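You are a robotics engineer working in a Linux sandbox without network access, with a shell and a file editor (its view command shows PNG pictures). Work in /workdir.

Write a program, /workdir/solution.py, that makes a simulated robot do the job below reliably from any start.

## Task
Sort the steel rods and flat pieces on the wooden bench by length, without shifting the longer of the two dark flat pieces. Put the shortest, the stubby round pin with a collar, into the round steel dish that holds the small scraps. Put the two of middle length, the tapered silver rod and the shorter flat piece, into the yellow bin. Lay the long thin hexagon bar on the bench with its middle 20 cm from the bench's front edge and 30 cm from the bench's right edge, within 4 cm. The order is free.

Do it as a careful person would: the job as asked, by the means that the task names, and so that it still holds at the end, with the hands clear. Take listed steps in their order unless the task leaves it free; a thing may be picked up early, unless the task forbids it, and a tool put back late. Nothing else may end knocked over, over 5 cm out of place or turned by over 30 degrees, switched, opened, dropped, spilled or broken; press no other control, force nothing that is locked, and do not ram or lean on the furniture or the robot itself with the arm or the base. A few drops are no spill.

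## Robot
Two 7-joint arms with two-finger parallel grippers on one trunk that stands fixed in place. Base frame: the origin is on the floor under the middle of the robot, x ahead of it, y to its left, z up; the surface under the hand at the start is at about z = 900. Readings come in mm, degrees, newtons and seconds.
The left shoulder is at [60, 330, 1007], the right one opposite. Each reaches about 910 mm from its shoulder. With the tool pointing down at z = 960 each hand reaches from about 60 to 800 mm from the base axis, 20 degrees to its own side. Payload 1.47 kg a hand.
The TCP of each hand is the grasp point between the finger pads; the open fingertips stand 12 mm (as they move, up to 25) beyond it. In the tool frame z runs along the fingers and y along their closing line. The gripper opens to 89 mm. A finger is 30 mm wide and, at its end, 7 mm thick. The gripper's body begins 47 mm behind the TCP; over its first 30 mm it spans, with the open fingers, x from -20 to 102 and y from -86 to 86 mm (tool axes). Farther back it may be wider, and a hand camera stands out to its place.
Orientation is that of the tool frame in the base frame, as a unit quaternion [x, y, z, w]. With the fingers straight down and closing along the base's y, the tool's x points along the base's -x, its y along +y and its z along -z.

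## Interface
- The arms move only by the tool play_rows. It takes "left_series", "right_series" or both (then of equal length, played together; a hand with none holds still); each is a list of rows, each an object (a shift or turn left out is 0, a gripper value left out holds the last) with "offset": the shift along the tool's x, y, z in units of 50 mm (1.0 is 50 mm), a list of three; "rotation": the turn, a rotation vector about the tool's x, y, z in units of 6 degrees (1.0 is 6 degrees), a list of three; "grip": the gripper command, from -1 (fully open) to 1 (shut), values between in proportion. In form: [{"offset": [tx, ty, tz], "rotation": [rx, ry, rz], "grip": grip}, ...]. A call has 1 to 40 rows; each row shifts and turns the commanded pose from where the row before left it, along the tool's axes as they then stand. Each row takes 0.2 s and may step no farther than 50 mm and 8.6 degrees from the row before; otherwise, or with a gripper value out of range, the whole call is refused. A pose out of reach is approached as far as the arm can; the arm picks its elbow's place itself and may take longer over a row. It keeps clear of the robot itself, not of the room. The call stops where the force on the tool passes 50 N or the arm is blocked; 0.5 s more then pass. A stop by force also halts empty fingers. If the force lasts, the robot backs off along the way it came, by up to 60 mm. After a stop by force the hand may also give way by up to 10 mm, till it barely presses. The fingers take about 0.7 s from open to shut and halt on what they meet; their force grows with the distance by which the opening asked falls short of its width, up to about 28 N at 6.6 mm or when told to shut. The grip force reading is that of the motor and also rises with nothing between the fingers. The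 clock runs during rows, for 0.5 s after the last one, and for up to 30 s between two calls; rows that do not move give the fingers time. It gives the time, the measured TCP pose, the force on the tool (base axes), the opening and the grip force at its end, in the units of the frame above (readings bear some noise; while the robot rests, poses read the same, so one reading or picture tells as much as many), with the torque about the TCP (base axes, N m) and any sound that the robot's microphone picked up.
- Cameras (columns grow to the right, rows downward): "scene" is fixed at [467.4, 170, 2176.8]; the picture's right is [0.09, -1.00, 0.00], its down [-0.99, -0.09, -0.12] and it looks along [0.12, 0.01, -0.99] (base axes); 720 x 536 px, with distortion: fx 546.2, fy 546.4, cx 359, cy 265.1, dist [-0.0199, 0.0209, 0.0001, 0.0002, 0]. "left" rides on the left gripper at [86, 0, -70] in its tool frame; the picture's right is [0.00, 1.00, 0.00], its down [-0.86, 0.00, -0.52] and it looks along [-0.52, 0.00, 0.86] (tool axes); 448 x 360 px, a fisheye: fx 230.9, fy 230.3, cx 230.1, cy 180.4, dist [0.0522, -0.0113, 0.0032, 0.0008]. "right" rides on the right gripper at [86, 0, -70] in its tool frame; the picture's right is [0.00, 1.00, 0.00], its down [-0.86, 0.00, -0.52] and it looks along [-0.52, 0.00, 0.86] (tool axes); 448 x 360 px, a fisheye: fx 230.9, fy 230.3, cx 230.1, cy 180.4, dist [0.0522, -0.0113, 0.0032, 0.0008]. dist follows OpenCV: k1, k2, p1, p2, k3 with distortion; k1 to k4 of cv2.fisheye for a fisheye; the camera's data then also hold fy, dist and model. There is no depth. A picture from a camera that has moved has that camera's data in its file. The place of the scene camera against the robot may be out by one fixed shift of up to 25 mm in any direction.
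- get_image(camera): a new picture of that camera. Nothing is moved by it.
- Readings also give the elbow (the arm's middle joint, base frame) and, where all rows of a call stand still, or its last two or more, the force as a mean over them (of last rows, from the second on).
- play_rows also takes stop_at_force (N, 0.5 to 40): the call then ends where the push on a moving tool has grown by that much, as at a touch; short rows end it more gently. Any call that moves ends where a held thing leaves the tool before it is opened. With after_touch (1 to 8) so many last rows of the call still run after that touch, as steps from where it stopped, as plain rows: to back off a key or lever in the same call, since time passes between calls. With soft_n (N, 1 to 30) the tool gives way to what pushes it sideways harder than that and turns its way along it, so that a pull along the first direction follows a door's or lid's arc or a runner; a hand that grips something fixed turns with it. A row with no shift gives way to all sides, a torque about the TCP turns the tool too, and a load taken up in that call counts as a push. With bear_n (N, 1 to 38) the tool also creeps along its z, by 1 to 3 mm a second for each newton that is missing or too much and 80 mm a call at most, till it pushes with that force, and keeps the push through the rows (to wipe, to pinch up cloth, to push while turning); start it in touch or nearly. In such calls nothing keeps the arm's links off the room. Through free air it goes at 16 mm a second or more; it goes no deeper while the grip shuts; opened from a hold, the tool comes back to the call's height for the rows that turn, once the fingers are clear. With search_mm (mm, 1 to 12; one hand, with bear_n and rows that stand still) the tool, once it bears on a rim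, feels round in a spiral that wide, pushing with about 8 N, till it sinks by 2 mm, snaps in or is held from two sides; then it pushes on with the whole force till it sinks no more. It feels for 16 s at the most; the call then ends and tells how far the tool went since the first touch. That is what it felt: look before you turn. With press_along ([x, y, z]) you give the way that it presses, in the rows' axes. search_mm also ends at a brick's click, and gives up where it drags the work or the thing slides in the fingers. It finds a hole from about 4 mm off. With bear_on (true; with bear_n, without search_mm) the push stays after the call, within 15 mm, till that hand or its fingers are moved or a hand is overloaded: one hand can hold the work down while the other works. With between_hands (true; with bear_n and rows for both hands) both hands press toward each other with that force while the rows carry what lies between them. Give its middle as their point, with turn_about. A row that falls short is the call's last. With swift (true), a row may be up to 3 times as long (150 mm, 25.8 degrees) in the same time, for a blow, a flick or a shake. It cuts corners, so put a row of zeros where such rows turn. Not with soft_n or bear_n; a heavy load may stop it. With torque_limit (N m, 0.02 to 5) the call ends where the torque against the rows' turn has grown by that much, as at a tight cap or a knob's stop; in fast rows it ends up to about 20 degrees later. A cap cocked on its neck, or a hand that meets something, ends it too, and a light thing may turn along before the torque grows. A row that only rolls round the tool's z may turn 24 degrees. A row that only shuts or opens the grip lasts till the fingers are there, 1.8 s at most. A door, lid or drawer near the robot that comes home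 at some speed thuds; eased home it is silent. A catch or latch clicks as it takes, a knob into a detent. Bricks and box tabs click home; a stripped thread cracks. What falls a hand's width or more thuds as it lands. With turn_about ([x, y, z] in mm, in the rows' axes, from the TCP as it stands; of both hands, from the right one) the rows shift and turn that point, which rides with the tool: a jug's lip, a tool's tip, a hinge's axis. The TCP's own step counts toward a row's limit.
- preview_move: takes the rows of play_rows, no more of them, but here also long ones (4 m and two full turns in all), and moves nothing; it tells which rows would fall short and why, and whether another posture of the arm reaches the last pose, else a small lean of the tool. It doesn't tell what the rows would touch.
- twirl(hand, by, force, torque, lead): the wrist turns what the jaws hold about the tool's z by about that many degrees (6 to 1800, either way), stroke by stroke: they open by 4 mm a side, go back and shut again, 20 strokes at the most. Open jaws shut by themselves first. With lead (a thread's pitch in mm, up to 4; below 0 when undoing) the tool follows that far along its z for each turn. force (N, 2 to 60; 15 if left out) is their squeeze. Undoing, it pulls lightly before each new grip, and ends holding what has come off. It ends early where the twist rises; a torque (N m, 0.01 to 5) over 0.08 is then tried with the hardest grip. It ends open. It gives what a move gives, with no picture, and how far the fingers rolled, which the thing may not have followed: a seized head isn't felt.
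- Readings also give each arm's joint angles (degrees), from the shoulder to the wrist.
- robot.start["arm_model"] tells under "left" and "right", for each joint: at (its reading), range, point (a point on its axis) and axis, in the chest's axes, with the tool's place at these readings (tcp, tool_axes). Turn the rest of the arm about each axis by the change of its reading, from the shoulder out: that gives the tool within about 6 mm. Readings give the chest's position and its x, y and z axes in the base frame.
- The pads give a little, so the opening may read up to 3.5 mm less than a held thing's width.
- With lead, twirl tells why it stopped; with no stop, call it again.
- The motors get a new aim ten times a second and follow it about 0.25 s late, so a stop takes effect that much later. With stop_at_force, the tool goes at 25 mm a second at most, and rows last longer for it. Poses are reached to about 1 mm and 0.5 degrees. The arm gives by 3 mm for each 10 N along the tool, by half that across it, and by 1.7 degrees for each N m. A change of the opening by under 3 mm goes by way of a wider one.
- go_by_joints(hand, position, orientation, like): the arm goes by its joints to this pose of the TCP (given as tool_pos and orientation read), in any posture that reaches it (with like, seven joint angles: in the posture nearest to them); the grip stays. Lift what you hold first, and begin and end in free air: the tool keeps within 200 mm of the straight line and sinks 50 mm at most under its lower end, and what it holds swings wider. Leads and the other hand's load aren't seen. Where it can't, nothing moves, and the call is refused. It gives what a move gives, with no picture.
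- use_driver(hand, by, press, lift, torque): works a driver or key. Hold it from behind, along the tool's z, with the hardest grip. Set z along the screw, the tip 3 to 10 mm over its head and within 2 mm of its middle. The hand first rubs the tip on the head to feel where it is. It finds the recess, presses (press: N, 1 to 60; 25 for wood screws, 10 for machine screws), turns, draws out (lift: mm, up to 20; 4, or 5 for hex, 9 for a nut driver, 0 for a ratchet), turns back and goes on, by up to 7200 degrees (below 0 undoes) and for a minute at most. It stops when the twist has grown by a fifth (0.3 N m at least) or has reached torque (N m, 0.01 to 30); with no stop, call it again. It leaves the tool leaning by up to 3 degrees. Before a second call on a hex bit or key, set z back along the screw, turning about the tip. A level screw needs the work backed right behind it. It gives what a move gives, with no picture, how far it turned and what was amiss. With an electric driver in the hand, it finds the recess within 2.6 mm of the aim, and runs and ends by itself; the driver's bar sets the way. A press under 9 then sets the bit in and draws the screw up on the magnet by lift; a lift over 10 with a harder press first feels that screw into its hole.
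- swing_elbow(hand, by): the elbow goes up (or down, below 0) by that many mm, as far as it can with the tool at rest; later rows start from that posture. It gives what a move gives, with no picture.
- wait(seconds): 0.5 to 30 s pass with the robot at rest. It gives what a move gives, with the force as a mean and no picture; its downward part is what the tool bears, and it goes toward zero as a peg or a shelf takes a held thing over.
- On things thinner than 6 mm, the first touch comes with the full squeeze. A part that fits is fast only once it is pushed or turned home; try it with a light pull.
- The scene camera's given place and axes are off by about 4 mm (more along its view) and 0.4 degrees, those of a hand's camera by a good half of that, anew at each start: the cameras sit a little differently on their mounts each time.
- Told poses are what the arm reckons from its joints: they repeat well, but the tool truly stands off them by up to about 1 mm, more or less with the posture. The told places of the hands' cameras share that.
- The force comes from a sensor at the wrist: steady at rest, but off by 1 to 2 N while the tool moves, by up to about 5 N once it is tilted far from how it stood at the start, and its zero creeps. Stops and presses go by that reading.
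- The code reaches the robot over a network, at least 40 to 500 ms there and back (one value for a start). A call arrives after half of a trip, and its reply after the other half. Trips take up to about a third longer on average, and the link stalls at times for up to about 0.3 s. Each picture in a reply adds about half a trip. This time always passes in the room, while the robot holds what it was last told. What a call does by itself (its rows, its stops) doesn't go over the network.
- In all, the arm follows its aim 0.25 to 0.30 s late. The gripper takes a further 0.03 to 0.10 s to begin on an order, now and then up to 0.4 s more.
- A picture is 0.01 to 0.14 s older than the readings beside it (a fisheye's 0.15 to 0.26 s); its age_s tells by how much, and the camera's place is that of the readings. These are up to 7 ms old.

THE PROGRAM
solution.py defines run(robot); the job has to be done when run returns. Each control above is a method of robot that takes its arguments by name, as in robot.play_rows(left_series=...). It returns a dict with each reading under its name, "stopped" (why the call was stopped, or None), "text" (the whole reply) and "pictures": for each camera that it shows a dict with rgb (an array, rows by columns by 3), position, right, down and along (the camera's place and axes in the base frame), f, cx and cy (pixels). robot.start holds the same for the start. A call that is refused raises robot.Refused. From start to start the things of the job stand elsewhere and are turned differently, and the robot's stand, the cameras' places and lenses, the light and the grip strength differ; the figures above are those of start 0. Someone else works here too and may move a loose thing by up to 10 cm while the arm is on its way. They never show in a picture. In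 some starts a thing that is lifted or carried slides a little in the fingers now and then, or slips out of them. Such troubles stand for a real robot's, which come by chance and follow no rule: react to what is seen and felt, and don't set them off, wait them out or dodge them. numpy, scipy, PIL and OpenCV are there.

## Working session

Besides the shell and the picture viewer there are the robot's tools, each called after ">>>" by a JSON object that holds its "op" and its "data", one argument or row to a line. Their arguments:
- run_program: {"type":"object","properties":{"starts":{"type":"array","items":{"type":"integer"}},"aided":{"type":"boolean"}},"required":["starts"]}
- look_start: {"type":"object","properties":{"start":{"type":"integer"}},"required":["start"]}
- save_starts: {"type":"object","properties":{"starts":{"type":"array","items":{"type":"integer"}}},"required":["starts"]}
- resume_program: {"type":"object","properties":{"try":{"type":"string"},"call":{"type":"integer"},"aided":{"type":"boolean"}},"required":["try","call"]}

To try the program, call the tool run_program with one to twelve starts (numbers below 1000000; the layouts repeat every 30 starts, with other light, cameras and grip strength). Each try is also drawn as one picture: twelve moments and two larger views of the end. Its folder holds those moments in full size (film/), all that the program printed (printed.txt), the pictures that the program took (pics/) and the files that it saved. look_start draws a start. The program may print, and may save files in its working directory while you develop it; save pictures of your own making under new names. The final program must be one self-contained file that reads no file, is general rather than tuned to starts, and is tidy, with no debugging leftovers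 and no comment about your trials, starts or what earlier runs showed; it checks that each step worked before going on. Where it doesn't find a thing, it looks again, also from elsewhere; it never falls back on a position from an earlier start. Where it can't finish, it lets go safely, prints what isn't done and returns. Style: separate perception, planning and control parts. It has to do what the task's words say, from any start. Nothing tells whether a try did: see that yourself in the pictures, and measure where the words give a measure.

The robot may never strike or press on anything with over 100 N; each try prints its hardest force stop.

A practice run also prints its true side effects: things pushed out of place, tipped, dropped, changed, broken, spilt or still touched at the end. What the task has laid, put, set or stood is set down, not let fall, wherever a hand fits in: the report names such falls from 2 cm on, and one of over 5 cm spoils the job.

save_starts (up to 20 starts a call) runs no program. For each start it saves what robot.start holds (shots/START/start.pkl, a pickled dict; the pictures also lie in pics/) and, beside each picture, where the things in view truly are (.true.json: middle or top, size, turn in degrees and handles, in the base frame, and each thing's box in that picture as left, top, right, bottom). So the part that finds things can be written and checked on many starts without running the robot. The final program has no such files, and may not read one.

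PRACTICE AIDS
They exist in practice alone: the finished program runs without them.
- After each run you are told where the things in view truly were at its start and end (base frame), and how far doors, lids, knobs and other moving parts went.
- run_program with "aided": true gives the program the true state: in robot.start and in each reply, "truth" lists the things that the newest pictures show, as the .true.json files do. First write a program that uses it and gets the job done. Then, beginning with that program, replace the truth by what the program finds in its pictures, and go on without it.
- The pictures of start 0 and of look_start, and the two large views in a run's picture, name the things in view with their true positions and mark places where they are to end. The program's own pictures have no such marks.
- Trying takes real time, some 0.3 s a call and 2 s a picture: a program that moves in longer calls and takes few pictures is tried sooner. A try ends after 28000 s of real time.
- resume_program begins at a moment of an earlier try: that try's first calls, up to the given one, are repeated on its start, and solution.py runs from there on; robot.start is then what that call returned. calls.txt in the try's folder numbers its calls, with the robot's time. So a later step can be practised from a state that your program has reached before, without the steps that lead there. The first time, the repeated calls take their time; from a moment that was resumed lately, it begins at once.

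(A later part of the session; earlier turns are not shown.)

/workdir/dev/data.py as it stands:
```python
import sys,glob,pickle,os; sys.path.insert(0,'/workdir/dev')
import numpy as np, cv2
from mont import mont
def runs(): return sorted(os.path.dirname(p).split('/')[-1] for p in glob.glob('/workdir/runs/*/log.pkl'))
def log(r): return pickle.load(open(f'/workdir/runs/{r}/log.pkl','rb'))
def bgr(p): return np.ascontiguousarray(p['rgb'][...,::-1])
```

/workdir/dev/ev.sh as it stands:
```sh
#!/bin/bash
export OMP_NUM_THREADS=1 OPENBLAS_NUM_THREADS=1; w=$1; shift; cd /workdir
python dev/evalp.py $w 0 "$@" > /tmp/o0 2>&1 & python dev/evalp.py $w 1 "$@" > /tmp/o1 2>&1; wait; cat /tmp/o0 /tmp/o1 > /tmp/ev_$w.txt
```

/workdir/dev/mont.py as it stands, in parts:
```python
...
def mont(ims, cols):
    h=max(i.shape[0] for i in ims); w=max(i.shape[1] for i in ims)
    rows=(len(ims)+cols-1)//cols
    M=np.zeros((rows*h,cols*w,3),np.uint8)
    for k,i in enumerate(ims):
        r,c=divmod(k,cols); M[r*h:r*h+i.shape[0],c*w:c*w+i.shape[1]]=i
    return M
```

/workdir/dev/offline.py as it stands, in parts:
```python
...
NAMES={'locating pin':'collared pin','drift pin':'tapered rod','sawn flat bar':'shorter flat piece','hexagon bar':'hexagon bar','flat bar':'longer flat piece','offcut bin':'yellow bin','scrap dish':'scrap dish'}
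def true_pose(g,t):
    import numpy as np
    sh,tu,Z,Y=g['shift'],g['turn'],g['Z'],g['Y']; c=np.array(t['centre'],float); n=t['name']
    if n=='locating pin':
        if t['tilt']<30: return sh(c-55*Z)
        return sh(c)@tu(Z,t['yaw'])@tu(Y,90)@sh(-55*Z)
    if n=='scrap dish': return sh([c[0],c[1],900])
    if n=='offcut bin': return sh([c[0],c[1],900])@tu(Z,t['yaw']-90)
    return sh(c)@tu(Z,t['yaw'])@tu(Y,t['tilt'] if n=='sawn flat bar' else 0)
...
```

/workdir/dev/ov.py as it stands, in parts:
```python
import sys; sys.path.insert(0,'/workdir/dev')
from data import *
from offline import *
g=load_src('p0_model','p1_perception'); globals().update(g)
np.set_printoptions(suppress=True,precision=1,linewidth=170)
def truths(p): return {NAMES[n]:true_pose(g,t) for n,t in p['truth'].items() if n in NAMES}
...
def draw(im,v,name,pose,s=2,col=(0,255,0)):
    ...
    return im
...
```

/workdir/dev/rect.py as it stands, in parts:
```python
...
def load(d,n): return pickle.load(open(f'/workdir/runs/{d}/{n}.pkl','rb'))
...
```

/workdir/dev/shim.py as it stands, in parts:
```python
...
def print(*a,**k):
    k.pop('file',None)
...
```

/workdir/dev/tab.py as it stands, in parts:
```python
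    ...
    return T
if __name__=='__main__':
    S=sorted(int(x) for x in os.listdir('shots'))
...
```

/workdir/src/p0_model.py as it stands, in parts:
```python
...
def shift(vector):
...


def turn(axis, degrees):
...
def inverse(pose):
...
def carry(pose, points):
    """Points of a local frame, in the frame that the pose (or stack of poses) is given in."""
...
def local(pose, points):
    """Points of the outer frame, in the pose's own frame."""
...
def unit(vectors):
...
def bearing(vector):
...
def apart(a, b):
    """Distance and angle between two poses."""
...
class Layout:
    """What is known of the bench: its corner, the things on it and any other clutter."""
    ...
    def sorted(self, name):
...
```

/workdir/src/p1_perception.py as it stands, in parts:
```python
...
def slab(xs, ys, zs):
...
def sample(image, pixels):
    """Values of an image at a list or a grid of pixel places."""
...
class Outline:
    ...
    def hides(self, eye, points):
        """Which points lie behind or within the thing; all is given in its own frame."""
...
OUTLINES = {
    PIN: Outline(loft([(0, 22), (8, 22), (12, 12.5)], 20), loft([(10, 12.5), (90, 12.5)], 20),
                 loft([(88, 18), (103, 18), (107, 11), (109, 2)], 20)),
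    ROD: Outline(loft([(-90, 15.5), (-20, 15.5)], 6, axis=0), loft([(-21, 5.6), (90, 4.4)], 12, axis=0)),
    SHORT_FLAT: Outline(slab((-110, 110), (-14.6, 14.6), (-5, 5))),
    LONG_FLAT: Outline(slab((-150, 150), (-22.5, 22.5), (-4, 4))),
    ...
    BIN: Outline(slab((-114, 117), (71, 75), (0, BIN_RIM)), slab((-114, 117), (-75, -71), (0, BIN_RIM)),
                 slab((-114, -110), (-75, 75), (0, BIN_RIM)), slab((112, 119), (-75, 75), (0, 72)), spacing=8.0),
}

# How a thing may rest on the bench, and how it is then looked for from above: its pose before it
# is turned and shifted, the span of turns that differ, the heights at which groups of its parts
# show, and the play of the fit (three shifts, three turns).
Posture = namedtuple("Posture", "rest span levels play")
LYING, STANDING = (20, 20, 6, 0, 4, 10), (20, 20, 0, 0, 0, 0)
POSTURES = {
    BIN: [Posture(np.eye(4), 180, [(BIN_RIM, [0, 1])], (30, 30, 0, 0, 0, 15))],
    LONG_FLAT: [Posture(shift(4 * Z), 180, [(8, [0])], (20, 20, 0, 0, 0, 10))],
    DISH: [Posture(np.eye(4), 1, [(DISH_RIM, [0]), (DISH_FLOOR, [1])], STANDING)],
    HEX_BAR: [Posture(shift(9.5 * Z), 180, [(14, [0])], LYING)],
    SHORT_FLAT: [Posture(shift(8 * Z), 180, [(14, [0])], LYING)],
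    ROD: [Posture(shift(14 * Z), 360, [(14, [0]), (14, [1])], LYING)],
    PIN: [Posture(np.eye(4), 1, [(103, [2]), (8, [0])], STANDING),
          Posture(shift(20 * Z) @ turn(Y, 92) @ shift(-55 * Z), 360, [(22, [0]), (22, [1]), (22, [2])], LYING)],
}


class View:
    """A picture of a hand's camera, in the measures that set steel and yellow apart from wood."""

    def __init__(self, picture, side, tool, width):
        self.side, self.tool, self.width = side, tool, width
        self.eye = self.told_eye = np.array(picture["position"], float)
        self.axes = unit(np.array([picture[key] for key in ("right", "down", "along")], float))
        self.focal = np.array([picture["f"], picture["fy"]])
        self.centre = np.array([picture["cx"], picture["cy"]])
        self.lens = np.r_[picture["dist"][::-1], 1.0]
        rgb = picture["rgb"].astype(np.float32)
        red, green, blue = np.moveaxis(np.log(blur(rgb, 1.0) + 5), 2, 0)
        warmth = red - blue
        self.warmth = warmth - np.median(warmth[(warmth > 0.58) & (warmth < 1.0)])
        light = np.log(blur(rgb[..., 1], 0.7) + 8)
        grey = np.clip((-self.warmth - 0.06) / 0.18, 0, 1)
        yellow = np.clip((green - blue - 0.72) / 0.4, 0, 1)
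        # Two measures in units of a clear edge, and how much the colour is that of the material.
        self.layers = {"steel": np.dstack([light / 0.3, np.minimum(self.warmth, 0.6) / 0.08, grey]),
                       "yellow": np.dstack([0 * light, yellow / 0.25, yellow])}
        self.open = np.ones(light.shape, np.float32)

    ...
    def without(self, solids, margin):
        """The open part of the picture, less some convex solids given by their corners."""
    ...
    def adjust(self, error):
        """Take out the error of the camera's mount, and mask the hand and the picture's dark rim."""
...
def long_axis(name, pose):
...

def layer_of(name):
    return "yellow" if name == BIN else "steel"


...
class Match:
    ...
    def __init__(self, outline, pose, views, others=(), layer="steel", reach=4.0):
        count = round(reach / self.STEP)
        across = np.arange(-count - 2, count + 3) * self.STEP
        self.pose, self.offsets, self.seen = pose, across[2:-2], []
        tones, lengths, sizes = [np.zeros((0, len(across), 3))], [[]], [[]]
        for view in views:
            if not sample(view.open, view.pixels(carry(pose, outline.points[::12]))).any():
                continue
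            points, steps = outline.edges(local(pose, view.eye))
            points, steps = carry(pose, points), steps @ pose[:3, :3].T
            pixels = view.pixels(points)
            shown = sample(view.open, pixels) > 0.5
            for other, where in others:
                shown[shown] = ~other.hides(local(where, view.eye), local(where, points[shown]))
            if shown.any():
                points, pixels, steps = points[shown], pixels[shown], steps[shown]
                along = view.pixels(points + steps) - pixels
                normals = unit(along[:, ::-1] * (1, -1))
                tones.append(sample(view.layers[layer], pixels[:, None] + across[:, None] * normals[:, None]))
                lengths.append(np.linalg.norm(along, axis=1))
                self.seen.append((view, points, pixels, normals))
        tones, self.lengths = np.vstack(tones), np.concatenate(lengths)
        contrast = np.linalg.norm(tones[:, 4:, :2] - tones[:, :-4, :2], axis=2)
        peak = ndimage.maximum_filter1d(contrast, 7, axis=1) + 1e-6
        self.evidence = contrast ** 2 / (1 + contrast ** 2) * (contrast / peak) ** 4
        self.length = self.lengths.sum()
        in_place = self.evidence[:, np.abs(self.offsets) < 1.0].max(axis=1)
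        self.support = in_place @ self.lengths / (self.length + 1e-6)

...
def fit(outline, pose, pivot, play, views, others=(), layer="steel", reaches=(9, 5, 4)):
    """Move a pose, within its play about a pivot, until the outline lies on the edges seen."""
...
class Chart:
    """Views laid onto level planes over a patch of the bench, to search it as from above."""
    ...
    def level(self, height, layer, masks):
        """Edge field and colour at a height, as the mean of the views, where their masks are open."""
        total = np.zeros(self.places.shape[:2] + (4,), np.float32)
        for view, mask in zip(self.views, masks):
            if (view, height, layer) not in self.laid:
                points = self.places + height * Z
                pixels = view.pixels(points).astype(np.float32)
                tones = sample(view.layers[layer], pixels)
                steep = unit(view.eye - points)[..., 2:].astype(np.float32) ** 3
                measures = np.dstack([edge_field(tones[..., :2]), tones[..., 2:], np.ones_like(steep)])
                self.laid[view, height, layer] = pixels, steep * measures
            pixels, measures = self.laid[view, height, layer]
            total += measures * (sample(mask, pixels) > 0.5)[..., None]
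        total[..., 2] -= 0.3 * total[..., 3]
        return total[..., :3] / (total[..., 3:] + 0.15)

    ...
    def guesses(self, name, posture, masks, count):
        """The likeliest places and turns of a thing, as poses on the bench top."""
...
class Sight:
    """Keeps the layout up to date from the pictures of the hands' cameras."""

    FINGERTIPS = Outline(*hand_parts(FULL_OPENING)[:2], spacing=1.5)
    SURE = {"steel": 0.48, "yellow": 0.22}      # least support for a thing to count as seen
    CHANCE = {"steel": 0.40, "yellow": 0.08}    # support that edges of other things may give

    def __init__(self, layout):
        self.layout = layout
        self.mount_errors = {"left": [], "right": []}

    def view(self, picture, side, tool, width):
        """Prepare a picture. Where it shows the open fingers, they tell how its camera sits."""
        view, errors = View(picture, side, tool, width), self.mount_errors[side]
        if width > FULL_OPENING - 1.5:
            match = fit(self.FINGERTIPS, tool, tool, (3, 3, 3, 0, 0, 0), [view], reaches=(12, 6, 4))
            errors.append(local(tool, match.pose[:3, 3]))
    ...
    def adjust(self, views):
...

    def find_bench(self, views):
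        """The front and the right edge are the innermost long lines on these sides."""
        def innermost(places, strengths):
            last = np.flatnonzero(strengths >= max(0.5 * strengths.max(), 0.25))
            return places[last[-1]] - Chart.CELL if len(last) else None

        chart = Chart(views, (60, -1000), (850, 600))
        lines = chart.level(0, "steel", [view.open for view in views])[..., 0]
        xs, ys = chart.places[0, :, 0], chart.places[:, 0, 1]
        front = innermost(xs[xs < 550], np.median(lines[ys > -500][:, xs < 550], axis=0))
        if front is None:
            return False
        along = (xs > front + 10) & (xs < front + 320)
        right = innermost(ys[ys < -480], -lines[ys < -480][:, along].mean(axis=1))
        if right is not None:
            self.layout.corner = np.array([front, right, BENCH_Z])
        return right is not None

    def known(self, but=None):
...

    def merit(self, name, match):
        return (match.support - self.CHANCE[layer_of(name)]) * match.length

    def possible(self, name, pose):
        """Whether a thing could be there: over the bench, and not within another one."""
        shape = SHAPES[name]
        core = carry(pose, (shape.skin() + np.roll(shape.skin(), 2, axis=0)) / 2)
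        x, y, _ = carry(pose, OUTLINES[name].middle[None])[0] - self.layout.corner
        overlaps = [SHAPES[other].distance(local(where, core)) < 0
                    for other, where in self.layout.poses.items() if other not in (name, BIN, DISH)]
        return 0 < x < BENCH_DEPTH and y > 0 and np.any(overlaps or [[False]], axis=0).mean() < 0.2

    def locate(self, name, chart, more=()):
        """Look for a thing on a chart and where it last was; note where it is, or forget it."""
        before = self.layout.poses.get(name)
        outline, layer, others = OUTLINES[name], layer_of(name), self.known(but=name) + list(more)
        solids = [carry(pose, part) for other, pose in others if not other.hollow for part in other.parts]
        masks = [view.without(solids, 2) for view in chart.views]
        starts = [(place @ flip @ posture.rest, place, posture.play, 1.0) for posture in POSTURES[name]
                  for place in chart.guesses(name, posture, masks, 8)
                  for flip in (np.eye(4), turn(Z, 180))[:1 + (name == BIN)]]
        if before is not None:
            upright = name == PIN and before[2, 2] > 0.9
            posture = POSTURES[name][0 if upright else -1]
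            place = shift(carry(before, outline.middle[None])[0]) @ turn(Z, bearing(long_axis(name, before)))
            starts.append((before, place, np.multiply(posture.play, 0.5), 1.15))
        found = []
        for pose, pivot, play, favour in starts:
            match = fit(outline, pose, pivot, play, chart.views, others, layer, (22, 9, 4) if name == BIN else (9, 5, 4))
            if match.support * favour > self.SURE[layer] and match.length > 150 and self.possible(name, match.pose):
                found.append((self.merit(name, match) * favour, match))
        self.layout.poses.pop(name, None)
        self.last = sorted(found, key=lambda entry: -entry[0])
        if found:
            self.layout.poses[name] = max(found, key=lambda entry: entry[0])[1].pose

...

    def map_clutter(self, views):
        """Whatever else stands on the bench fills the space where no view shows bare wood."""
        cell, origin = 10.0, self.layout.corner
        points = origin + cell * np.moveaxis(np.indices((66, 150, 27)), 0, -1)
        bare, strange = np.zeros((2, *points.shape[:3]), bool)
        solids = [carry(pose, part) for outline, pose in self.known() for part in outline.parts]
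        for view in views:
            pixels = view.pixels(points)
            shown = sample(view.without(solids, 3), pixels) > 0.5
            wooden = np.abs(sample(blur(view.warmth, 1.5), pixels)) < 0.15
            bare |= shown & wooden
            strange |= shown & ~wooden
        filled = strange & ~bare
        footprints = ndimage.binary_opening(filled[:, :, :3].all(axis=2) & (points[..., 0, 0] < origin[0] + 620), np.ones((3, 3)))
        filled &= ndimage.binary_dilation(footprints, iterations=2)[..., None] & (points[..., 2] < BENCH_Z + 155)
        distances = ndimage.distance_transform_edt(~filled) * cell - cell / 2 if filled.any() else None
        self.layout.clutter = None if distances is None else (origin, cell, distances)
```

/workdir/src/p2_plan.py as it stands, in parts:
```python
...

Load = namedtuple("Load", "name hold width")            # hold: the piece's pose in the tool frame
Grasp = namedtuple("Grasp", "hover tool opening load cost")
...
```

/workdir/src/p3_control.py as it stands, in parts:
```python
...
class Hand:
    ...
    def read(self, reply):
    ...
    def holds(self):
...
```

```bash
cd /workdir; python - <<'EOF'
p='src/p1_perception.py'; s=open(p).read()
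def rep(a,b):
    global s
    assert s.count(a)==1,(s.count(a),a); s=s.replace(a,b)
def span(a,b,new):
    global s
    i=s.index(a); j=s.index(b,i); s=s[:i]+new+s[j:]
rep("""slab((112, 119), (-75, 75), (0, 72)), spacing=8.0),""","""slab((112, 119), (-75, 75), (0, 72)),
                 slab((-112, 115), (-73, 73), (0.5, 1.5)), spacing=8.0),""")
span("# How a thing may rest","class View:",'''# How a thing may rest on the bench, and how it is then looked for from above: its pose before it
# is turned and shifted, the span of turns that differ, the heights at which groups of its parts
# show, the play of the fit (three shifts, three turns), and other poses that look much the same.
Posture = namedtuple("Posture", "rest span levels play variants")
LYING, STANDING = (20, 20, 6, 0, 4, 10), (20, 20, 0, 0, 0, 0)


def propped(half_length):
    """With either end resting on something."""
    return [shift(0.36 * half_length * Z) @ turn(Y, slope) for slope in (-21, 21)]


POSTURES = {
    BIN: [Posture(np.eye(4), 180, [(BIN_RIM, [0, 1])], (30, 30, 0, 0, 0, 15), [turn(Z, 180)])],
    LONG_FLAT: [Posture(shift(4 * Z), 180, [(8, [0])], (20, 20, 0, 0, 0, 10), [])],
    DISH: [Posture(np.eye(4), 1, [(DISH_RIM, [0]), (DISH_FLOOR, [1])], STANDING, [])],
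    HEX_BAR: [Posture(shift(9.5 * Z), 180, [(14, [0])], LYING, [])],
    SHORT_FLAT: [Posture(shift(5 * Z), 180, [(14, [0])], LYING, propped(110))],
    ROD: [Posture(shift(14 * Z), 360, [(14, [0]), (14, [1])], LYING, propped(90))],
    PIN: [Posture(np.eye(4), 1, [(103, [2]), (8, [0])], STANDING, [shift(DISH_FLOOR * Z)]),
          Posture(shift(20 * Z) @ turn(Y, 92) @ shift(-55 * Z), 360, [(22, [0]), (22, [1]), (22, [2])], LYING,
                  propped(60))],
}


''')
rep("""        grey = np.clip((-self.warmth - 0.06) / 0.18, 0, 1)
""","""        grey = np.where(self.warmth < -1.0, np.float32(-1), np.clip((-self.warmth - 0.06) / 0.18, 0, 1))
""")
rep("""        # Two measures in units of a clear edge, and how much the colour is that of the material.
""","""        # Two measures in units of a clear edge, and how much the colour is that of the material;
        # below zero it is one that the material never shows.
""")
rep("""        self.evidence = contrast ** 2 / (1 + contrast ** 2) * (contrast / peak) ** 4
""","""        plausible = np.minimum(tones[:, 4:, 2], tones[:, :-4, 2]) > -0.5
        self.evidence = plausible * contrast ** 2 / (1 + contrast ** 2) * (contrast / peak) ** 4
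""")
rep("tones[..., 2:], np.ones_like(steep)]","tones[..., 2:].clip(0), np.ones_like(steep)]")
rep('''def layer_of(name):''','''def middle_of(name, pose):
    return carry(pose, OUTLINES[name].middle[None])[0]


def posture_of(name, pose):
    return POSTURES[name][0 if pose[2, 2] > 0.9 else -1]


def pivot_of(name, pose):
    """A level frame in the middle of a thing, with x along it."""
    return shift(middle_of(name, pose)) @ turn(Z, bearing(long_axis(name, pose)))


def settled(name, pose):
    """A piece that is seen nearly flat on the bench lies flat on it."""
    posture, pivot = posture_of(name, pose), pivot_of(name, pose)
    flat = shift((*pivot[:2, 3], BENCH_Z)) @ turn(Z, bearing(pivot[:3, 0])) @ posture.rest
    distance, angle = apart(flat, pose)
    return flat if posture.play == LYING and distance < 5 and angle < 3 else pose


def layer_of(name):''')
span("    def merit(self, name, match):","    def possible(",'''    def hiding(self, name, view, load):
        """What may hide a thing in a view: the others, and what the hand holds."""
        return self.known(but=name) + ([] if load is None else [(OUTLINES[load.name], view.tool @ load.hold)])

    def merit(self, name, match, views=(), masks=()):
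        """How much speaks for a match: the edges found or, for the bin, the yellow that it covers."""
        if name != BIN:
            return (match.support - self.CHANCE) * match.length
        solids = [carry(match.pose, part) for part in OUTLINES[BIN].parts]
        return sum((mask * (1 - view.without(solids, 0)) * (view.layers["yellow"][..., 2] - 0.5)).sum()
                   for view, mask in zip(views, masks)) / 5

''')
rep("""    CHANCE = {"steel": 0.40, "yellow": 0.08}    # support that edges of other things may give
""","""    STILL = 0.38                                # least support for it to count as not moved
    CHANCE = 0.40                               # support that edges of other things may give
    FAMILIAR = 0.06                             # counted for a thing where it last was
""")
rep("x, y, _ = carry(pose, OUTLINES[name].middle[None])[0] - self.layout.corner","x, y, _ = middle_of(name, pose) - self.layout.corner")
span("    def locate(self","    def map_clutter(",'''    def locate(self, name, chart, load=None):
        """Look for a thing on a chart and where it last was; note where it is, or forget it."""
        outline, layer, others = OUTLINES[name], layer_of(name), self.hiding(name, chart.views[-1], load)
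        solids = [carry(pose, part) for other, pose in others if not other.hollow for part in other.parts]
        masks = [view.without(solids, 2) for view in chart.views]
        starts = [(place @ variant @ posture.rest, place, posture.play, 0.0) for posture in POSTURES[name]
                  for rank, place in enumerate(chart.guesses(name, posture, masks, 8))
                  for variant in [np.eye(4)] + posture.variants * (rank < 4)]
        before = self.layout.poses.pop(name, None)
        if before is not None:
            play = np.multiply(posture_of(name, before).play, 0.5)
            starts.append((before, pivot_of(name, before), play, self.FAMILIAR))
        found = []
        for pose, pivot, play, favour in starts:
            reaches = (22, 9, 4) if name == BIN else (9, 5, 4)
            match = fit(outline, pose, pivot, play, chart.views, others, layer, reaches)
            if match.support + favour > self.SURE[layer] and match.length > 150 and self.possible(name, match.pose):
                found.append((self.merit(name, match, chart.views, masks) + favour * match.length, match))
        if found:
            self.layout.poses[name] = settled(name, max(found, key=lambda entry: entry[0])[1].pose)
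        return bool(found)

    def survey(self, views):
        """Find all things anew."""
        self.adjust(views)
        chart = Chart(views, self.layout.corner - 10, self.layout.corner + (BENCH_DEPTH - 8, BENCH_LENGTH, 0))
        for name in POSTURES:
            self.locate(name, chart)
        self.map_clutter(views)

    def search(self, views, name, place, reach, load=None):
        """Find a thing anew within reach of a place."""
        reach += OUTLINES[name].radius
        return self.locate(name, Chart(views, place - reach, place + reach), load)

    def confirm(self, view, name):
        """Whether a piece still is where it was; if so, a close view tells its place more exactly."""
        before = self.layout.poses[name]
        play = np.minimum(posture_of(name, before).play, (4, 6, 0.5, 0, 0.3, 3))
        match = fit(OUTLINES[name], before, pivot_of(name, before), play, [view], self.known(but=name),
                    reaches=(14, 6, 4))
        distance, angle = apart(match.pose, before)
        still = match.support > self.STILL and match.length > 100 and distance < 9 and angle < 4
        if still:
            self.layout.poses[name] = match.pose
        return still

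    def in_hand(self, view, load):
        """How the load sits now: it may have slid down or along, and swung between the pads."""
        name = load.name
        pads = shift((0, 0, 12.0 if name == PIN else load.hold[2, 3]))
        along = long_axis(name, load.hold) * (1, 0, 1)
        slides, swings = (range(-36, 13, 6), range(-24, 25, 6)) if name == PIN else (range(-24, 25, 8), (-8, 0, 8))
        best, best_merit = load.hold, 0.0
        for slide, swing in product(slides, swings):
            hold = pads @ turn(Y, swing) @ inverse(pads) @ shift(slide * along) @ load.hold
            match = fit(OUTLINES[name], view.tool @ hold, view.tool @ pads, (3, 1, 3, 1, 3, 1), [view],
                        reaches=(14, 6, 4))
            hold = inverse(view.tool) @ match.pose
            distance, angle = apart(hold, load.hold)
            merit = self.merit(name, match) - (1 if name == PIN else 4) * distance - 2 * angle
            if merit > best_merit:
                best, best_merit = hold, merit
        return load._replace(hold=best)

''')
open(p,'w').write(s)
EOF
cat > dev/evalp.py <<'EOF'
"""Replays the logged looks through the real perception: s survey, r search/confirm, h in hand, c confirm with wrong priors."""
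import sys,time; sys.path.insert(0,'/workdir/dev')
from ov import *
from collections import namedtuple
Load=namedtuple('Load','name hold width')
mid=middle_of
def err(n,p,t):
    d=mid(n,p)-mid(n,t); a=np.degrees(np.arccos(min(1,abs(long_axis(n,p)@long_axis(n,t)) if n in(HEX_BAR,SHORT_FLAT,LONG_FLAT) else long_axis(n,p)@long_axis(n,t)))) if n!=DISH else 0
    return d,a
fits=[]; _fit=g['fit']
def spy_fit(*a,**k):
    m=_fit(*a,**k); fits.append(m); return m
g['fit']=spy_fit
def replay(r,what):
    L=Layout(); S=Sight(L); seen={}; rng=np.random.default_rng(0)
    def V(a):
        k=id(a[0])
        if k not in seen: seen[k]=S.view(*a)
        return seen[k]
    loc=S.locate; mer=S.merit; info={}; cur=[]
    def merit(n,m,*a):
        x=mer(n,m,*a); cur.append((x,m)); return x
    def locate(n,*a):
        cur.clear(); x=loc(n,*a); info[n]=sorted(cur,key=lambda e:-e[0]); return x
    S.locate=locate; S.merit=merit
    def say(i,tag,n,T,a=None):
        p=L.poses.get(n); f=info.get(n) or []
        s=f'{r} {i} {tag} {n[:9]:9} '
        if p is None: s+='MISSING' if n in T else 'none'; bad=n in T
        else:
            far=lambda x: np.linalg.norm(mid(n,x[1].pose)-mid(n,p))>8 or err(n,x[1].pose,p)[1]>15
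            rival=[x for x in f if far(x)]; own=[x for x in f if not far(x)][0]
            s+=f'sup {own[1].support:.2f} len {own[1].length:.0f} merit {own[0]:.0f} rival {rival[0][0] if rival else 0:.0f} '
            if n in T: d,an=err(n,p,T[n]); s+=f'err {d} {an:.1f}'; bad=np.linalg.norm(d)>6 or an>4
            else: s+=f'NOTRUTH {mid(n,p)}'; bad=True
        print(s,'BAD' if bad else '',flush=True)
    lg=log(r); surveys=0
    for i,e in enumerate(lg):
        T={}
        for a in e['views']: T.update(truths(a[0]))
        if e['what']=='find_bench':
            ok=S.find_bench([V(a) for a in e['views']]); print(r,'corner err',L.corner-lg[i+1]['corner'])
        elif e['what']=='survey':
            vs=[V(a) for a in e['views']]; surveys+=1
            if 's' in what and surveys<5:
                L.poses=dict(e['before']); t=time.time(); S.survey(vs)
                for n in POSTURES: say(i,'survey',n,T)
                if i==1: pickle.dump(L.clutter,open(f'/tmp/clutter_{r}.pkl','wb')); print('time',time.time()-t)
        elif e['what']=='refresh' and ('r' in what or 'c' in what) and surveys<4:
            L.poses=dict(e['before']); names=[n for n in e['args'][0] if n in L.poses and n in T]; ld=Load(*e['args'][1]) if len(e['args'])>1 and e['args'][1] else None
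            if ld and ld.name in T and ld.name!=PIN: 
                h=ld.hold.copy(); h[:3,3]=(inverse(e['views'][0][2])@T[ld.name])[:3,3]; ld=ld._replace(hold=h)
            v=V(e['views'][0])
            for n in names:
                moved=np.linalg.norm(e["before"][n][:3,3]-T[n][:3,3]); t=time.time()
                if n in (BIN,DISH):
                    if 'r' in what: S.search([v],n,L.poses[n][:3,3],110,ld); say(i,f'search {time.time()-t:.1f}s moved {moved:.0f}',n,T)
                elif 'r' in what:
                    L.poses[n]=shift(np.r_[rng.normal(0,2,2),0])@T[n]; ok=S.confirm(v,n); m=fits[-1]; d,an=err(n,m.pose,T[n])
                    print(r,i,'confirm',n[:9],ok,f'sup {m.support:.2f} len {m.length:.0f} err {d} {an:.1f}','BAD' if not ok or np.linalg.norm(d)>4 else '')
                elif not L.sorted(n):
                    for k in range(6):
                        a=rng.uniform(0,6.3); dd=rng.uniform(20,100); c=mid(n,T[n])
                        L.poses[n]=shift(c+dd*np.array([np.cos(a),np.sin(a),0]))@turn(Z,rng.uniform(-15,15))@shift(-c)@T[n]
                        ok=S.confirm(v,n); m=fits[-1]; print(r,i,'wrong',n[:9],ok,f'sup {m.support:.2f} len {m.length:.0f} off {dd:.0f}','BAD' if ok else '')
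        elif e['what']=='in_hand' and 'h' in what:
            a=e['views'][0]; ld=Load(*e['args'][0]); t=time.time(); cur.clear(); new=S.in_hand(V(a),ld); n=ld.name
            if n in T:
                tilt=[t['tilt'] for k,t in a[0]['truth'].items() if NAMES.get(k)==n][0]; p=a[2]@new.hold
                d=a[2][:3,:3].T@(mid(n,p)-mid(n,T[n])); mine=np.degrees(np.arccos(min(1,p[2,2])))
                print(r,i,'hand',n[:9],f'{time.time()-t:.1f}s merit {max(c[0] for c in cur):.0f} err',d,'tilt',tilt,f'{mine:.1f}','BAD' if np.linalg.norm(d)>4 or (abs(tilt-mine)>3 and tilt<50) else '',flush=True)
if __name__=='__main__':
    rs=[r for r in runs() if len(sys.argv)<4 or any(r.startswith(x) for x in sys.argv[3:])]
    for r in rs[int(sys.argv[2])::2]: replay(r,sys.argv[1])
EOF
python - <<'EOF'
p='/workdir/dev/offline.py'; s=open(p).read()
s=s.replace("return sh(c)@tu(Z,t['yaw'])@tu(Y,90)@sh(-55*Z)","return sh(c)@tu(Z,t['yaw'])@tu(Y,t['tilt'])@sh(-55*Z)")
open(p,'w').write(s)
EOF
dev/ev.sh h 006 007 008; grep -c . /tmp/ev_h.txt; grep BAD /tmp/ev_h.txt | cut -c1-120 | head -50; dev/ev.sh r 006 007 008; grep -c . /tmp/ev_r.txt;  grep BAD /tmp/ev_r.txt | grep -v "007_start[15] .*collared" | cut -c1-140 | head -70
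```

```text
138
007_start2 11 hand shorter f 0.1s merit 281 err [-1.4  2.5  5.7] tilt 4 1.4 BAD
007_start2 18 hand tapered r 0.1s merit 240 err [-2.2  1.6  6.7] tilt 0 2.0 BAD
007_start2 20 hand tapered r 0.1s merit 273 err [-1.4  2.5  4.3] tilt 0 0.7 BAD
007_start4 16 hand shorter f 0.1s merit 255 err [3.  0.  1.4] tilt 20 25.8 BAD
007_start4 21 hand tapered r 0.2s merit 176 err [ 0.8  0.5 -0. ] tilt 0 3.1 BAD
007_start6 23 hand tapered r 0.2s merit 287 err [-3.6 -1.9  3.6] tilt 0 1.4 BAD
008_start10 14 hand tapered r 0.2s merit 229 err [ 0.9 -2.9  2.8] tilt 5 1.2 BAD
008_start10 16 hand tapered r 0.2s merit 217 err [ 0.9 -3.1  2.8] tilt 7 1.5 BAD
008_start10 18 hand tapered r 0.2s merit 214 err [ 1.7 -2.7  2.7] tilt 7 1.5 BAD
008_start10 20 hand tapered r 0.2s merit 41 err [  5.6   0.1 -15.5] tilt 31 0.1 BAD
008_start10 22 hand tapered r 0.2s merit 104 err [-2.3 -1.7  6.1] tilt 31 11.5 BAD
008_start10 28 hand tapered r 0.2s merit 243 err [ 0.5 -1.7  4.9] tilt 60 1.3 BAD
008_start10 30 hand tapered r 0.2s merit 274 err [ 3.8 -2.5  2.2] tilt 60 0.0 BAD
008_start10 36 hand tapered r 0.2s merit 270 err [ 1.4 -2.1  4. ] tilt 64 1.1 BAD
008_start10 42 hand tapered r 0.2s merit 284 err [ 1.  -1.7  4.2] tilt 60 1.0 BAD
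008_start10 48 hand tapered r 0.1s merit 240 err [ 2.8 -2.   2.3] tilt 60 0.4 BAD
008_start10 53 hand tapered r 0.2s merit 213 err [ 0.8 -1.4  4.3] tilt 120 1.6 BAD
008_start10 57 hand tapered r 0.1s merit 276 err [ 2.8 -2.3  2.4] tilt 117 0.7 BAD
008_start10 59 hand tapered r 0.2s merit 217 err [ 2.7 -2.4  2.1] tilt 113 0.7 BAD
008_start12 19 hand tapered r 0.3s merit 200 err [-3.3 -1.4  3.1] tilt 0 1.5 BAD
008_start12 21 hand tapered r 0.3s merit 211 err [-0.4  0.4  0.6] tilt 5 1.0 BAD
008_start14 11 hand shorter f 0.2s merit 305 err [ 0.8 -3.8  2. ] tilt 4 1.6 BAD
008_start14 13 hand shorter f 0.1s merit 327 err [ 1.  -2.1  3.9] tilt 21 24.0 BAD
008_start14 21 hand tapered r 0.2s merit 276 err [-5.8 -0.3  6.7] tilt 0 2.0 BAD
008_start9 6 hand collared  0.6s merit 24 err [ 3.9  0.1 -7. ] tilt 21 0.2 BAD
008_start9 19 hand tapered r 0.2s merit 133 err [-5.1  1.6  6.7] tilt 0 1.3 BAD
007_start1 17 hand shorter f 0.1s merit 322 err [ 2.9 -0.9  5.2] tilt 20 22.8 BAD
007_start3 24 hand tapered r 0.1s merit 255 err [-0.8 -1.8  4.4] tilt 0 1.5 BAD
007_start3 29 hand tapered r 0.1s merit 267 err [ 3.  -1.9 -3.8] tilt 120 1.4 BAD
007_start3 36 hand hexagon b 0.1s merit 121 err [ 0.3 -0.1 -1.4] tilt 0 3.2 BAD
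008_start1 11 hand shorter f 0.1s merit 323 err [0.4 1.5 3.7] tilt 4 0.9 BAD
008_start1 18 hand tapered r 0.2s merit 250 err [-0.  -2.   5.9] tilt 0 2.1 BAD
008_start1 20 hand tapered r 0.2s merit 228 err [ 4.2  0.9 -2. ] tilt 4 0.9 BAD
008_start11 13 hand shorter f 0.2s merit 237 err [ 1.4  0.7 -5. ] tilt 22 19.4 BAD
008_start13 11 hand shorter f 0.1s merit 324 err [0.9 1.5 3.9] tilt 4 1.2 BAD
008_start13 20 hand tapered r 0.2s merit 282 err [2.1 0.5 5. ] tilt 0 1.4 BAD
008_start8 20 hand tapered r 0.1s merit 310 err [-2.6 -1.9  2.4] tilt 0 0.2 BAD
257
007_start4 10 confirm shorter f True sup 0.83 len 751 err [-2.4 -3.9  0.1] 0.2 BAD
007_start6 10 confirm shorter f True sup 0.82 len 723 err [ 0.7 -4.5  0.4] 0.3 BAD
007_start6 19 search 0.9s moved 0 yellow bi sup 0.40 len 1062 merit 1293 rival 1251 err [ 7.3 -0.6 -0. ] 0.2 BAD
008_start10 15 search 0.9s moved 0 yellow bi sup 0.43 len 1088 merit 2324 rival 2323 err [7.3 9.6 0. ] 0.2 BAD
008_start10 17 search 0.8s moved 0 yellow bi sup 0.44 len 1066 merit 2288 rival 2284 err [7.3 9.2 0. ] 0.1 BAD
008_start10 19 search 0.8s moved 0 yellow bi sup 0.44 len 1079 merit 2318 rival 1818 err [ 8.8 11.7  0. ] 0.1 BAD
008_start12 22 search 0.8s moved 0 yellow bi sup 0.23 len 1106 merit 2803 rival 2803 err [-14.3   0.8  -0. ] 0.5 BAD
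008_start14 14 search 0.8s moved 0 yellow bi sup 0.38 len 1005 merit 1065 rival 1045 err [ 5.9 -3.1  0. ] 0.1 BAD
008_start14 17 confirm tapered r True sup 0.65 len 956 err [-3.  -3.6 -0. ] 0.3 BAD
008_start14 24 search 0.7s moved 0 yellow bi sup 0.44 len 1058 merit 3696 rival 3693 err [  7.5 -16.2  -0. ] 0.5 BAD
008_start9 8 confirm collared  False sup 0.06 len 406 err [-3.3  0.8 -0. ] 0.2 BAD
008_start9 22 search 0.9s moved 0 yellow bi sup 0.40 len 1057 merit 3678 rival 3681 err [ 5.7 14.  -0. ] 1.0 BAD
008_start9 31 confirm collared  False sup 0.10 len 589 err [ 0.6  4.2 -0. ] 0.0 BAD
008_start9 32 confirm collared  False sup 0.07 len 634 err [-1.5  0.1 -0. ] 0.5 BAD
008_start9 33 confirm collared  False sup 0.10 len 623 err [-0.9  4.1  0. ] 0.1 BAD
008_start9 34 confirm collared  False sup 0.09 len 631 err [-2.9  2.2  0. ] 0.4 BAD
008_start9 35 confirm collared  False sup 0.10 len 620 err [0.  4.6 0. ] 0.8 BAD
008_start9 37 confirm collared  False sup 0.09 len 596 err [ 1.3  3.  -0. ] 0.1 BAD
008_start9 38 confirm collared  False sup 0.11 len 623 err [-0.1  3.8  0. ] 0.1 BAD
008_start9 39 confirm collared  False sup 0.09 len 594 err [ 0.5  4.1 -0. ] 0.3 BAD
008_start9 40 confirm collared  False sup 0.09 len 623 err [-1.5  4.8  0. ] 0.8 BAD
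008_start9 41 confirm collared  False sup 0.10 len 608 err [ 0.2  4.1 -0. ] 0.1 BAD
007_start3 14 search 0.8s moved 0 yellow bi sup 0.36 len 1001 merit 1185 rival 1151 err [7.6 0.2 0. ] 0.6 BAD
008_start1 21 search 0.7s moved 0 yellow bi sup 0.40 len 1084 merit 2344 rival 2335 err [-14.2   8.9   0. ] 0.1 BAD
008_start13 21 search 1.0s moved 0 yellow bi sup 0.35 len 1141 merit 3457 rival 3463 err [-0.2 12.9 -0. ] 0.7 BAD
008_start8 3 confirm collared  False sup 0.38 len 358 err [-0.6  1.1  0. ] 0.0 BAD
008_start8 21 search 0.9s moved 0 yellow bi sup 0.39 len 1105 merit 3466 rival 3453 err [ -0.7 -12.8  -0. ] 0.2 BAD
```

```bash
cd /workdir; python - <<'EOF'
p='src/p1_perception.py'; s=open(p).read()
def rep(a,b):
    global s
    assert s.count(a)==1,(s.count(a),a); s=s.replace(a,b)
def span(a,b,new):
    global s
    i=s.index(a); j=s.index(b,i); s=s[:i]+new+s[j:]
span("            pixels = view.pixels(points)\n            shown = sample","        tones, self.lengths =",'''            pixels = view.pixels(points)
            along = view.pixels(points + steps) - pixels
            normals = unit(along[:, ::-1] * (1, -1))
            shown = sample(view.open, pixels) > 0.5
            if layer == "yellow":       # a colour shows the silhouette only
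                around = view.without([carry(pose, part) for part in outline.parts], 0)
                shown &= np.maximum(*(sample(around, pixels + side * normals) for side in (-1.5, 1.5))) > 0.5
            for other, where in others:
                shown[shown] = ~other.hides(local(where, view.eye), local(where, points[shown]))
            if shown.any():
                points, pixels, normals = points[shown], pixels[shown], normals[shown]
                tones.append(sample(view.layers[layer], pixels[:, None] + across[:, None] * normals[:, None]))
                lengths.append(np.linalg.norm(along[shown], axis=1))
                self.seen.append((view, points, pixels, normals))
''')
span("    def merit(self, name, match","    def possible(",'''    def merit(self, name, match):
        return (match.support - self.CHANCE) * match.length

''')
rep('''    SURE = {"steel": 0.48, "yellow": 0.22}      # least support for a thing to count as seen
    STILL = 0.38                                # least support for it to count as not moved
    CHANCE = 0.40                               # support that edges of other things may give
    FAMILIAR = 0.06                             # counted for a thing where it last was
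''','''    SURE = 0.48         # least support for a thing to count as seen
    STILL = 0.38        # least support for it to count as not moved
    CHANCE = 0.40       # support that edges of other things may give
    FAMILIAR = 0.06     # support that is added for a thing where it last was
''')
rep("self.SURE[layer]","self.SURE")
rep("self.merit(name, match, chart.views, masks)","self.merit(name, match)")
rep("""        play = np.minimum(posture_of(name, before).play, (4, 6, 0.5, 0, 0.3, 3))
        match = fit(OUTLINES[name], before, pivot_of(name, before), play, [view], self.known(but=name),
                    reaches=(14, 6, 4))""","""        match = fit(OUTLINES[name], before, pivot_of(name, before), (4, 6, 0.7, 0, 0.3, 3), [view],
                    self.known(but=name), reaches=(14, 6, 4))""")
open(p,'w').write(s)
EOF
dev/ev.sh r 006 007 008; grep -c . /tmp/ev_r.txt;  grep "yellow" /tmp/ev_r.txt | cut -c1-140 | head -70; grep BAD /tmp/ev_r.txt | grep -v "yellow\|007_start[15] .*collared\|008_start9 .*collared" | cut -c1-140; dev/ev.sh c 006 007 008; grep -c wrong /tmp/ev_c.txt; grep BAD /tmp/ev_c.txt
```

```text
257
006_start0 14 search 0.6s moved 0 yellow bi sup 0.46 len 517 merit 29 rival 0 err [ 1.1 -1.6 -0. ] 0.6 
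006_start0 20 search 0.7s moved 0 yellow bi sup 0.49 len 573 merit 50 rival 0 err [ 2.9  0.4 -0. ] 0.1 
007_start2 14 search 0.6s moved 0 yellow bi sup 0.46 len 753 merit 45 rival 0 err [-3.8  1.4 -0. ] 0.1 
007_start2 21 search 0.6s moved 0 yellow bi sup 0.47 len 567 merit 41 rival 0 err [ 2.1 -2.7 -0. ] 0.9 
007_start4 17 search 0.7s moved 0 yellow bi sup 0.53 len 723 merit 96 rival 81 err [-2.5 -1.6 -0. ] 0.3 
007_start4 24 search 0.8s moved 0 yellow bi sup 0.46 len 560 merit 36 rival 0 err [ 1.2 -2.8 -0. ] 0.5 
007_start6 19 search 0.7s moved 0 yellow bi sup 0.56 len 539 merit 85 rival 0 err [ 0.7 -2.  -0. ] 0.5 
007_start6 26 search 0.7s moved 0 yellow bi sup 0.47 len 563 merit 37 rival 0 err [ 2.7  0.7 -0. ] 1.2 
008_start10 15 search 0.9s moved 0 yellow bi MISSING BAD
008_start10 17 search 0.9s moved 0 yellow bi MISSING BAD
008_start10 19 search 0.8s moved 0 yellow bi MISSING BAD
008_start12 15 search 1.0s moved 0 yellow bi sup 0.57 len 464 merit 81 rival 0 err [ 0.8 -2.  -0. ] 1.3 
008_start12 22 search 0.8s moved 0 yellow bi MISSING BAD
008_start14 14 search 0.9s moved 0 yellow bi MISSING BAD
008_start14 24 search 0.9s moved 0 yellow bi MISSING BAD
008_start9 15 search 0.8s moved 0 yellow bi MISSING BAD
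008_start9 22 search 0.9s moved 0 yellow bi MISSING BAD
007_start1 18 search 0.8s moved 0 yellow bi MISSING BAD
007_start3 14 search 0.8s moved 0 yellow bi MISSING BAD
007_start3 32 search 0.6s moved 0 yellow bi sup 0.51 len 555 merit 60 rival 0 err [ 2.4  2.6 -0. ] 0.8 
008_start1 14 search 0.7s moved 0 yellow bi MISSING BAD
008_start1 21 search 0.8s moved 0 yellow bi MISSING BAD
008_start11 14 search 0.8s moved 0 yellow bi sup 0.72 len 538 merit 174 rival 162 err [ 4.1 -0.8 -0. ] 0.2 
008_start11 21 search 0.8s moved 0 yellow bi sup 0.86 len 571 merit 262 rival 256 err [ 3.  -0.2  0. ] 0.3 
008_start13 14 search 0.7s moved 0 yellow bi MISSING BAD
008_start13 21 search 0.8s moved 0 yellow bi sup 0.44 len 634 merit 25 rival 0 err [ 2.9 -1.3  0. ] 0.8 
008_start8 14 search 0.9s moved 0 yellow bi sup 0.56 len 517 merit 84 rival 39 err [ 2.   0.5 -0. ] 1.2 
008_start8 21 search 0.9s moved 0 yellow bi sup 0.50 len 564 merit 56 rival 0 err [ -1.  -12.5  -0. ] 0.2 BAD
007_start4 10 confirm shorter f True sup 0.82 len 752 err [-2.4 -3.9  0.2] 0.2 BAD
007_start6 10 confirm shorter f True sup 0.82 len 724 err [ 0.7 -4.7  0.6] 0.3 BAD
008_start14 17 confirm tapered r True sup 0.65 len 955 err [-3.  -3.6 -0. ] 0.3 BAD
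930
006_start0 10 wrong shorter f True sup 0.60 len 762 off 38 BAD
006_start0 16 wrong tapered r True sup 0.40 len 446 off 95 BAD
007_start2 9 wrong shorter f True sup 0.53 len 793 off 47 BAD
007_start2 9 wrong shorter f True sup 0.54 len 846 off 38 BAD
007_start4 9 wrong shorter f True sup 0.53 len 779 off 47 BAD
007_start4 9 wrong shorter f True sup 0.57 len 784 off 38 BAD
007_start6 9 wrong shorter f True sup 0.61 len 771 off 38 BAD
008_start10 5 wrong shorter f True sup 0.58 len 766 off 38 BAD
008_start12 10 wrong shorter f True sup 0.62 len 663 off 32 BAD
008_start14 2 wrong collared  True sup 0.44 len 131 off 78 BAD
008_start14 9 wrong shorter f True sup 0.61 len 762 off 38 BAD
008_start14 20 wrong tapered r True sup 0.40 len 628 off 53 BAD
007_start3 9 wrong shorter f True sup 0.60 len 772 off 38 BAD
008_start1 9 wrong shorter f True sup 0.56 len 765 off 47 BAD
008_start1 9 wrong shorter f True sup 0.58 len 796 off 38 BAD
008_start11 9 wrong shorter f True sup 0.57 len 760 off 47 BAD
008_start11 9 wrong shorter f True sup 0.56 len 852 off 38 BAD
008_start11 10 wrong shorter f True sup 0.53 len 304 off 95 BAD
008_start11 16 wrong tapered r True sup 0.43 len 687 off 96 BAD
008_start13 9 wrong shorter f True sup 0.56 len 770 off 47 BAD
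008_start13 9 wrong shorter f True sup 0.58 len 813 off 38 BAD
008_start8 9 wrong shorter f True sup 0.54 len 785 off 47 BAD
008_start8 9 wrong shorter f True sup 0.61 len 776 off 38 BAD
008_start8 10 wrong shorter f True sup 0.52 len 318 off 95 BAD
008_start8 16 wrong tapered r True sup 0.45 len 616 off 29 BAD
```

```bash
cd /workdir; cat > /tmp/a.py <<'EOF'
import sys; sys.path.insert(0,'/workdir/dev')
from evalp import *
ims=[]
for r,i in (('008_start14',14),('008_start14',24),('008_start10',15),('008_start8',21)):
    lg=log(r); L=Layout(); S=Sight(L); vs=[S.view(*a) for a in lg[1]['views']]
    e=lg[i]; a=e['views'][0]; v=S.view(*a); T=truths(a[0]); ld=Load(*e['args'][1])
    m=fit(OUTLINES[BIN],T[BIN],T[BIN],(5,5,0,0,0,2),[v],[(OUTLINES[ld.name],T[ld.name])],'yellow',(5,4))
    im=up(a[0],2.5); print(m.support,m.pose[:3,3]-T[BIN][:3,3])
    ev=m.evidence[:,np.abs(m.offsets)<1].max(1)
    for u,q in zip(m.seen[0][2],ev): cv2.circle(im,tuple(int(round(x)) for x in (u+.5)*2.5-.5),2,(255,0,0) if q>.5 else (0,0,255),-1)
    ims.append(im[:780,120:1020])
cv2.imwrite('v/fit.png',mont(ims,2))
EOF
python /tmp/a.py
```

```text
0.34567366064137933 [ 2.7 -1.2 -0. ]
0.4417453006960588 [ 4.1 -4.2  0. ]
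0.36360533745715456 [ 1.2 -0.6 -0. ]
0.44115299567036315 [-0.4  3.  -0. ]
```

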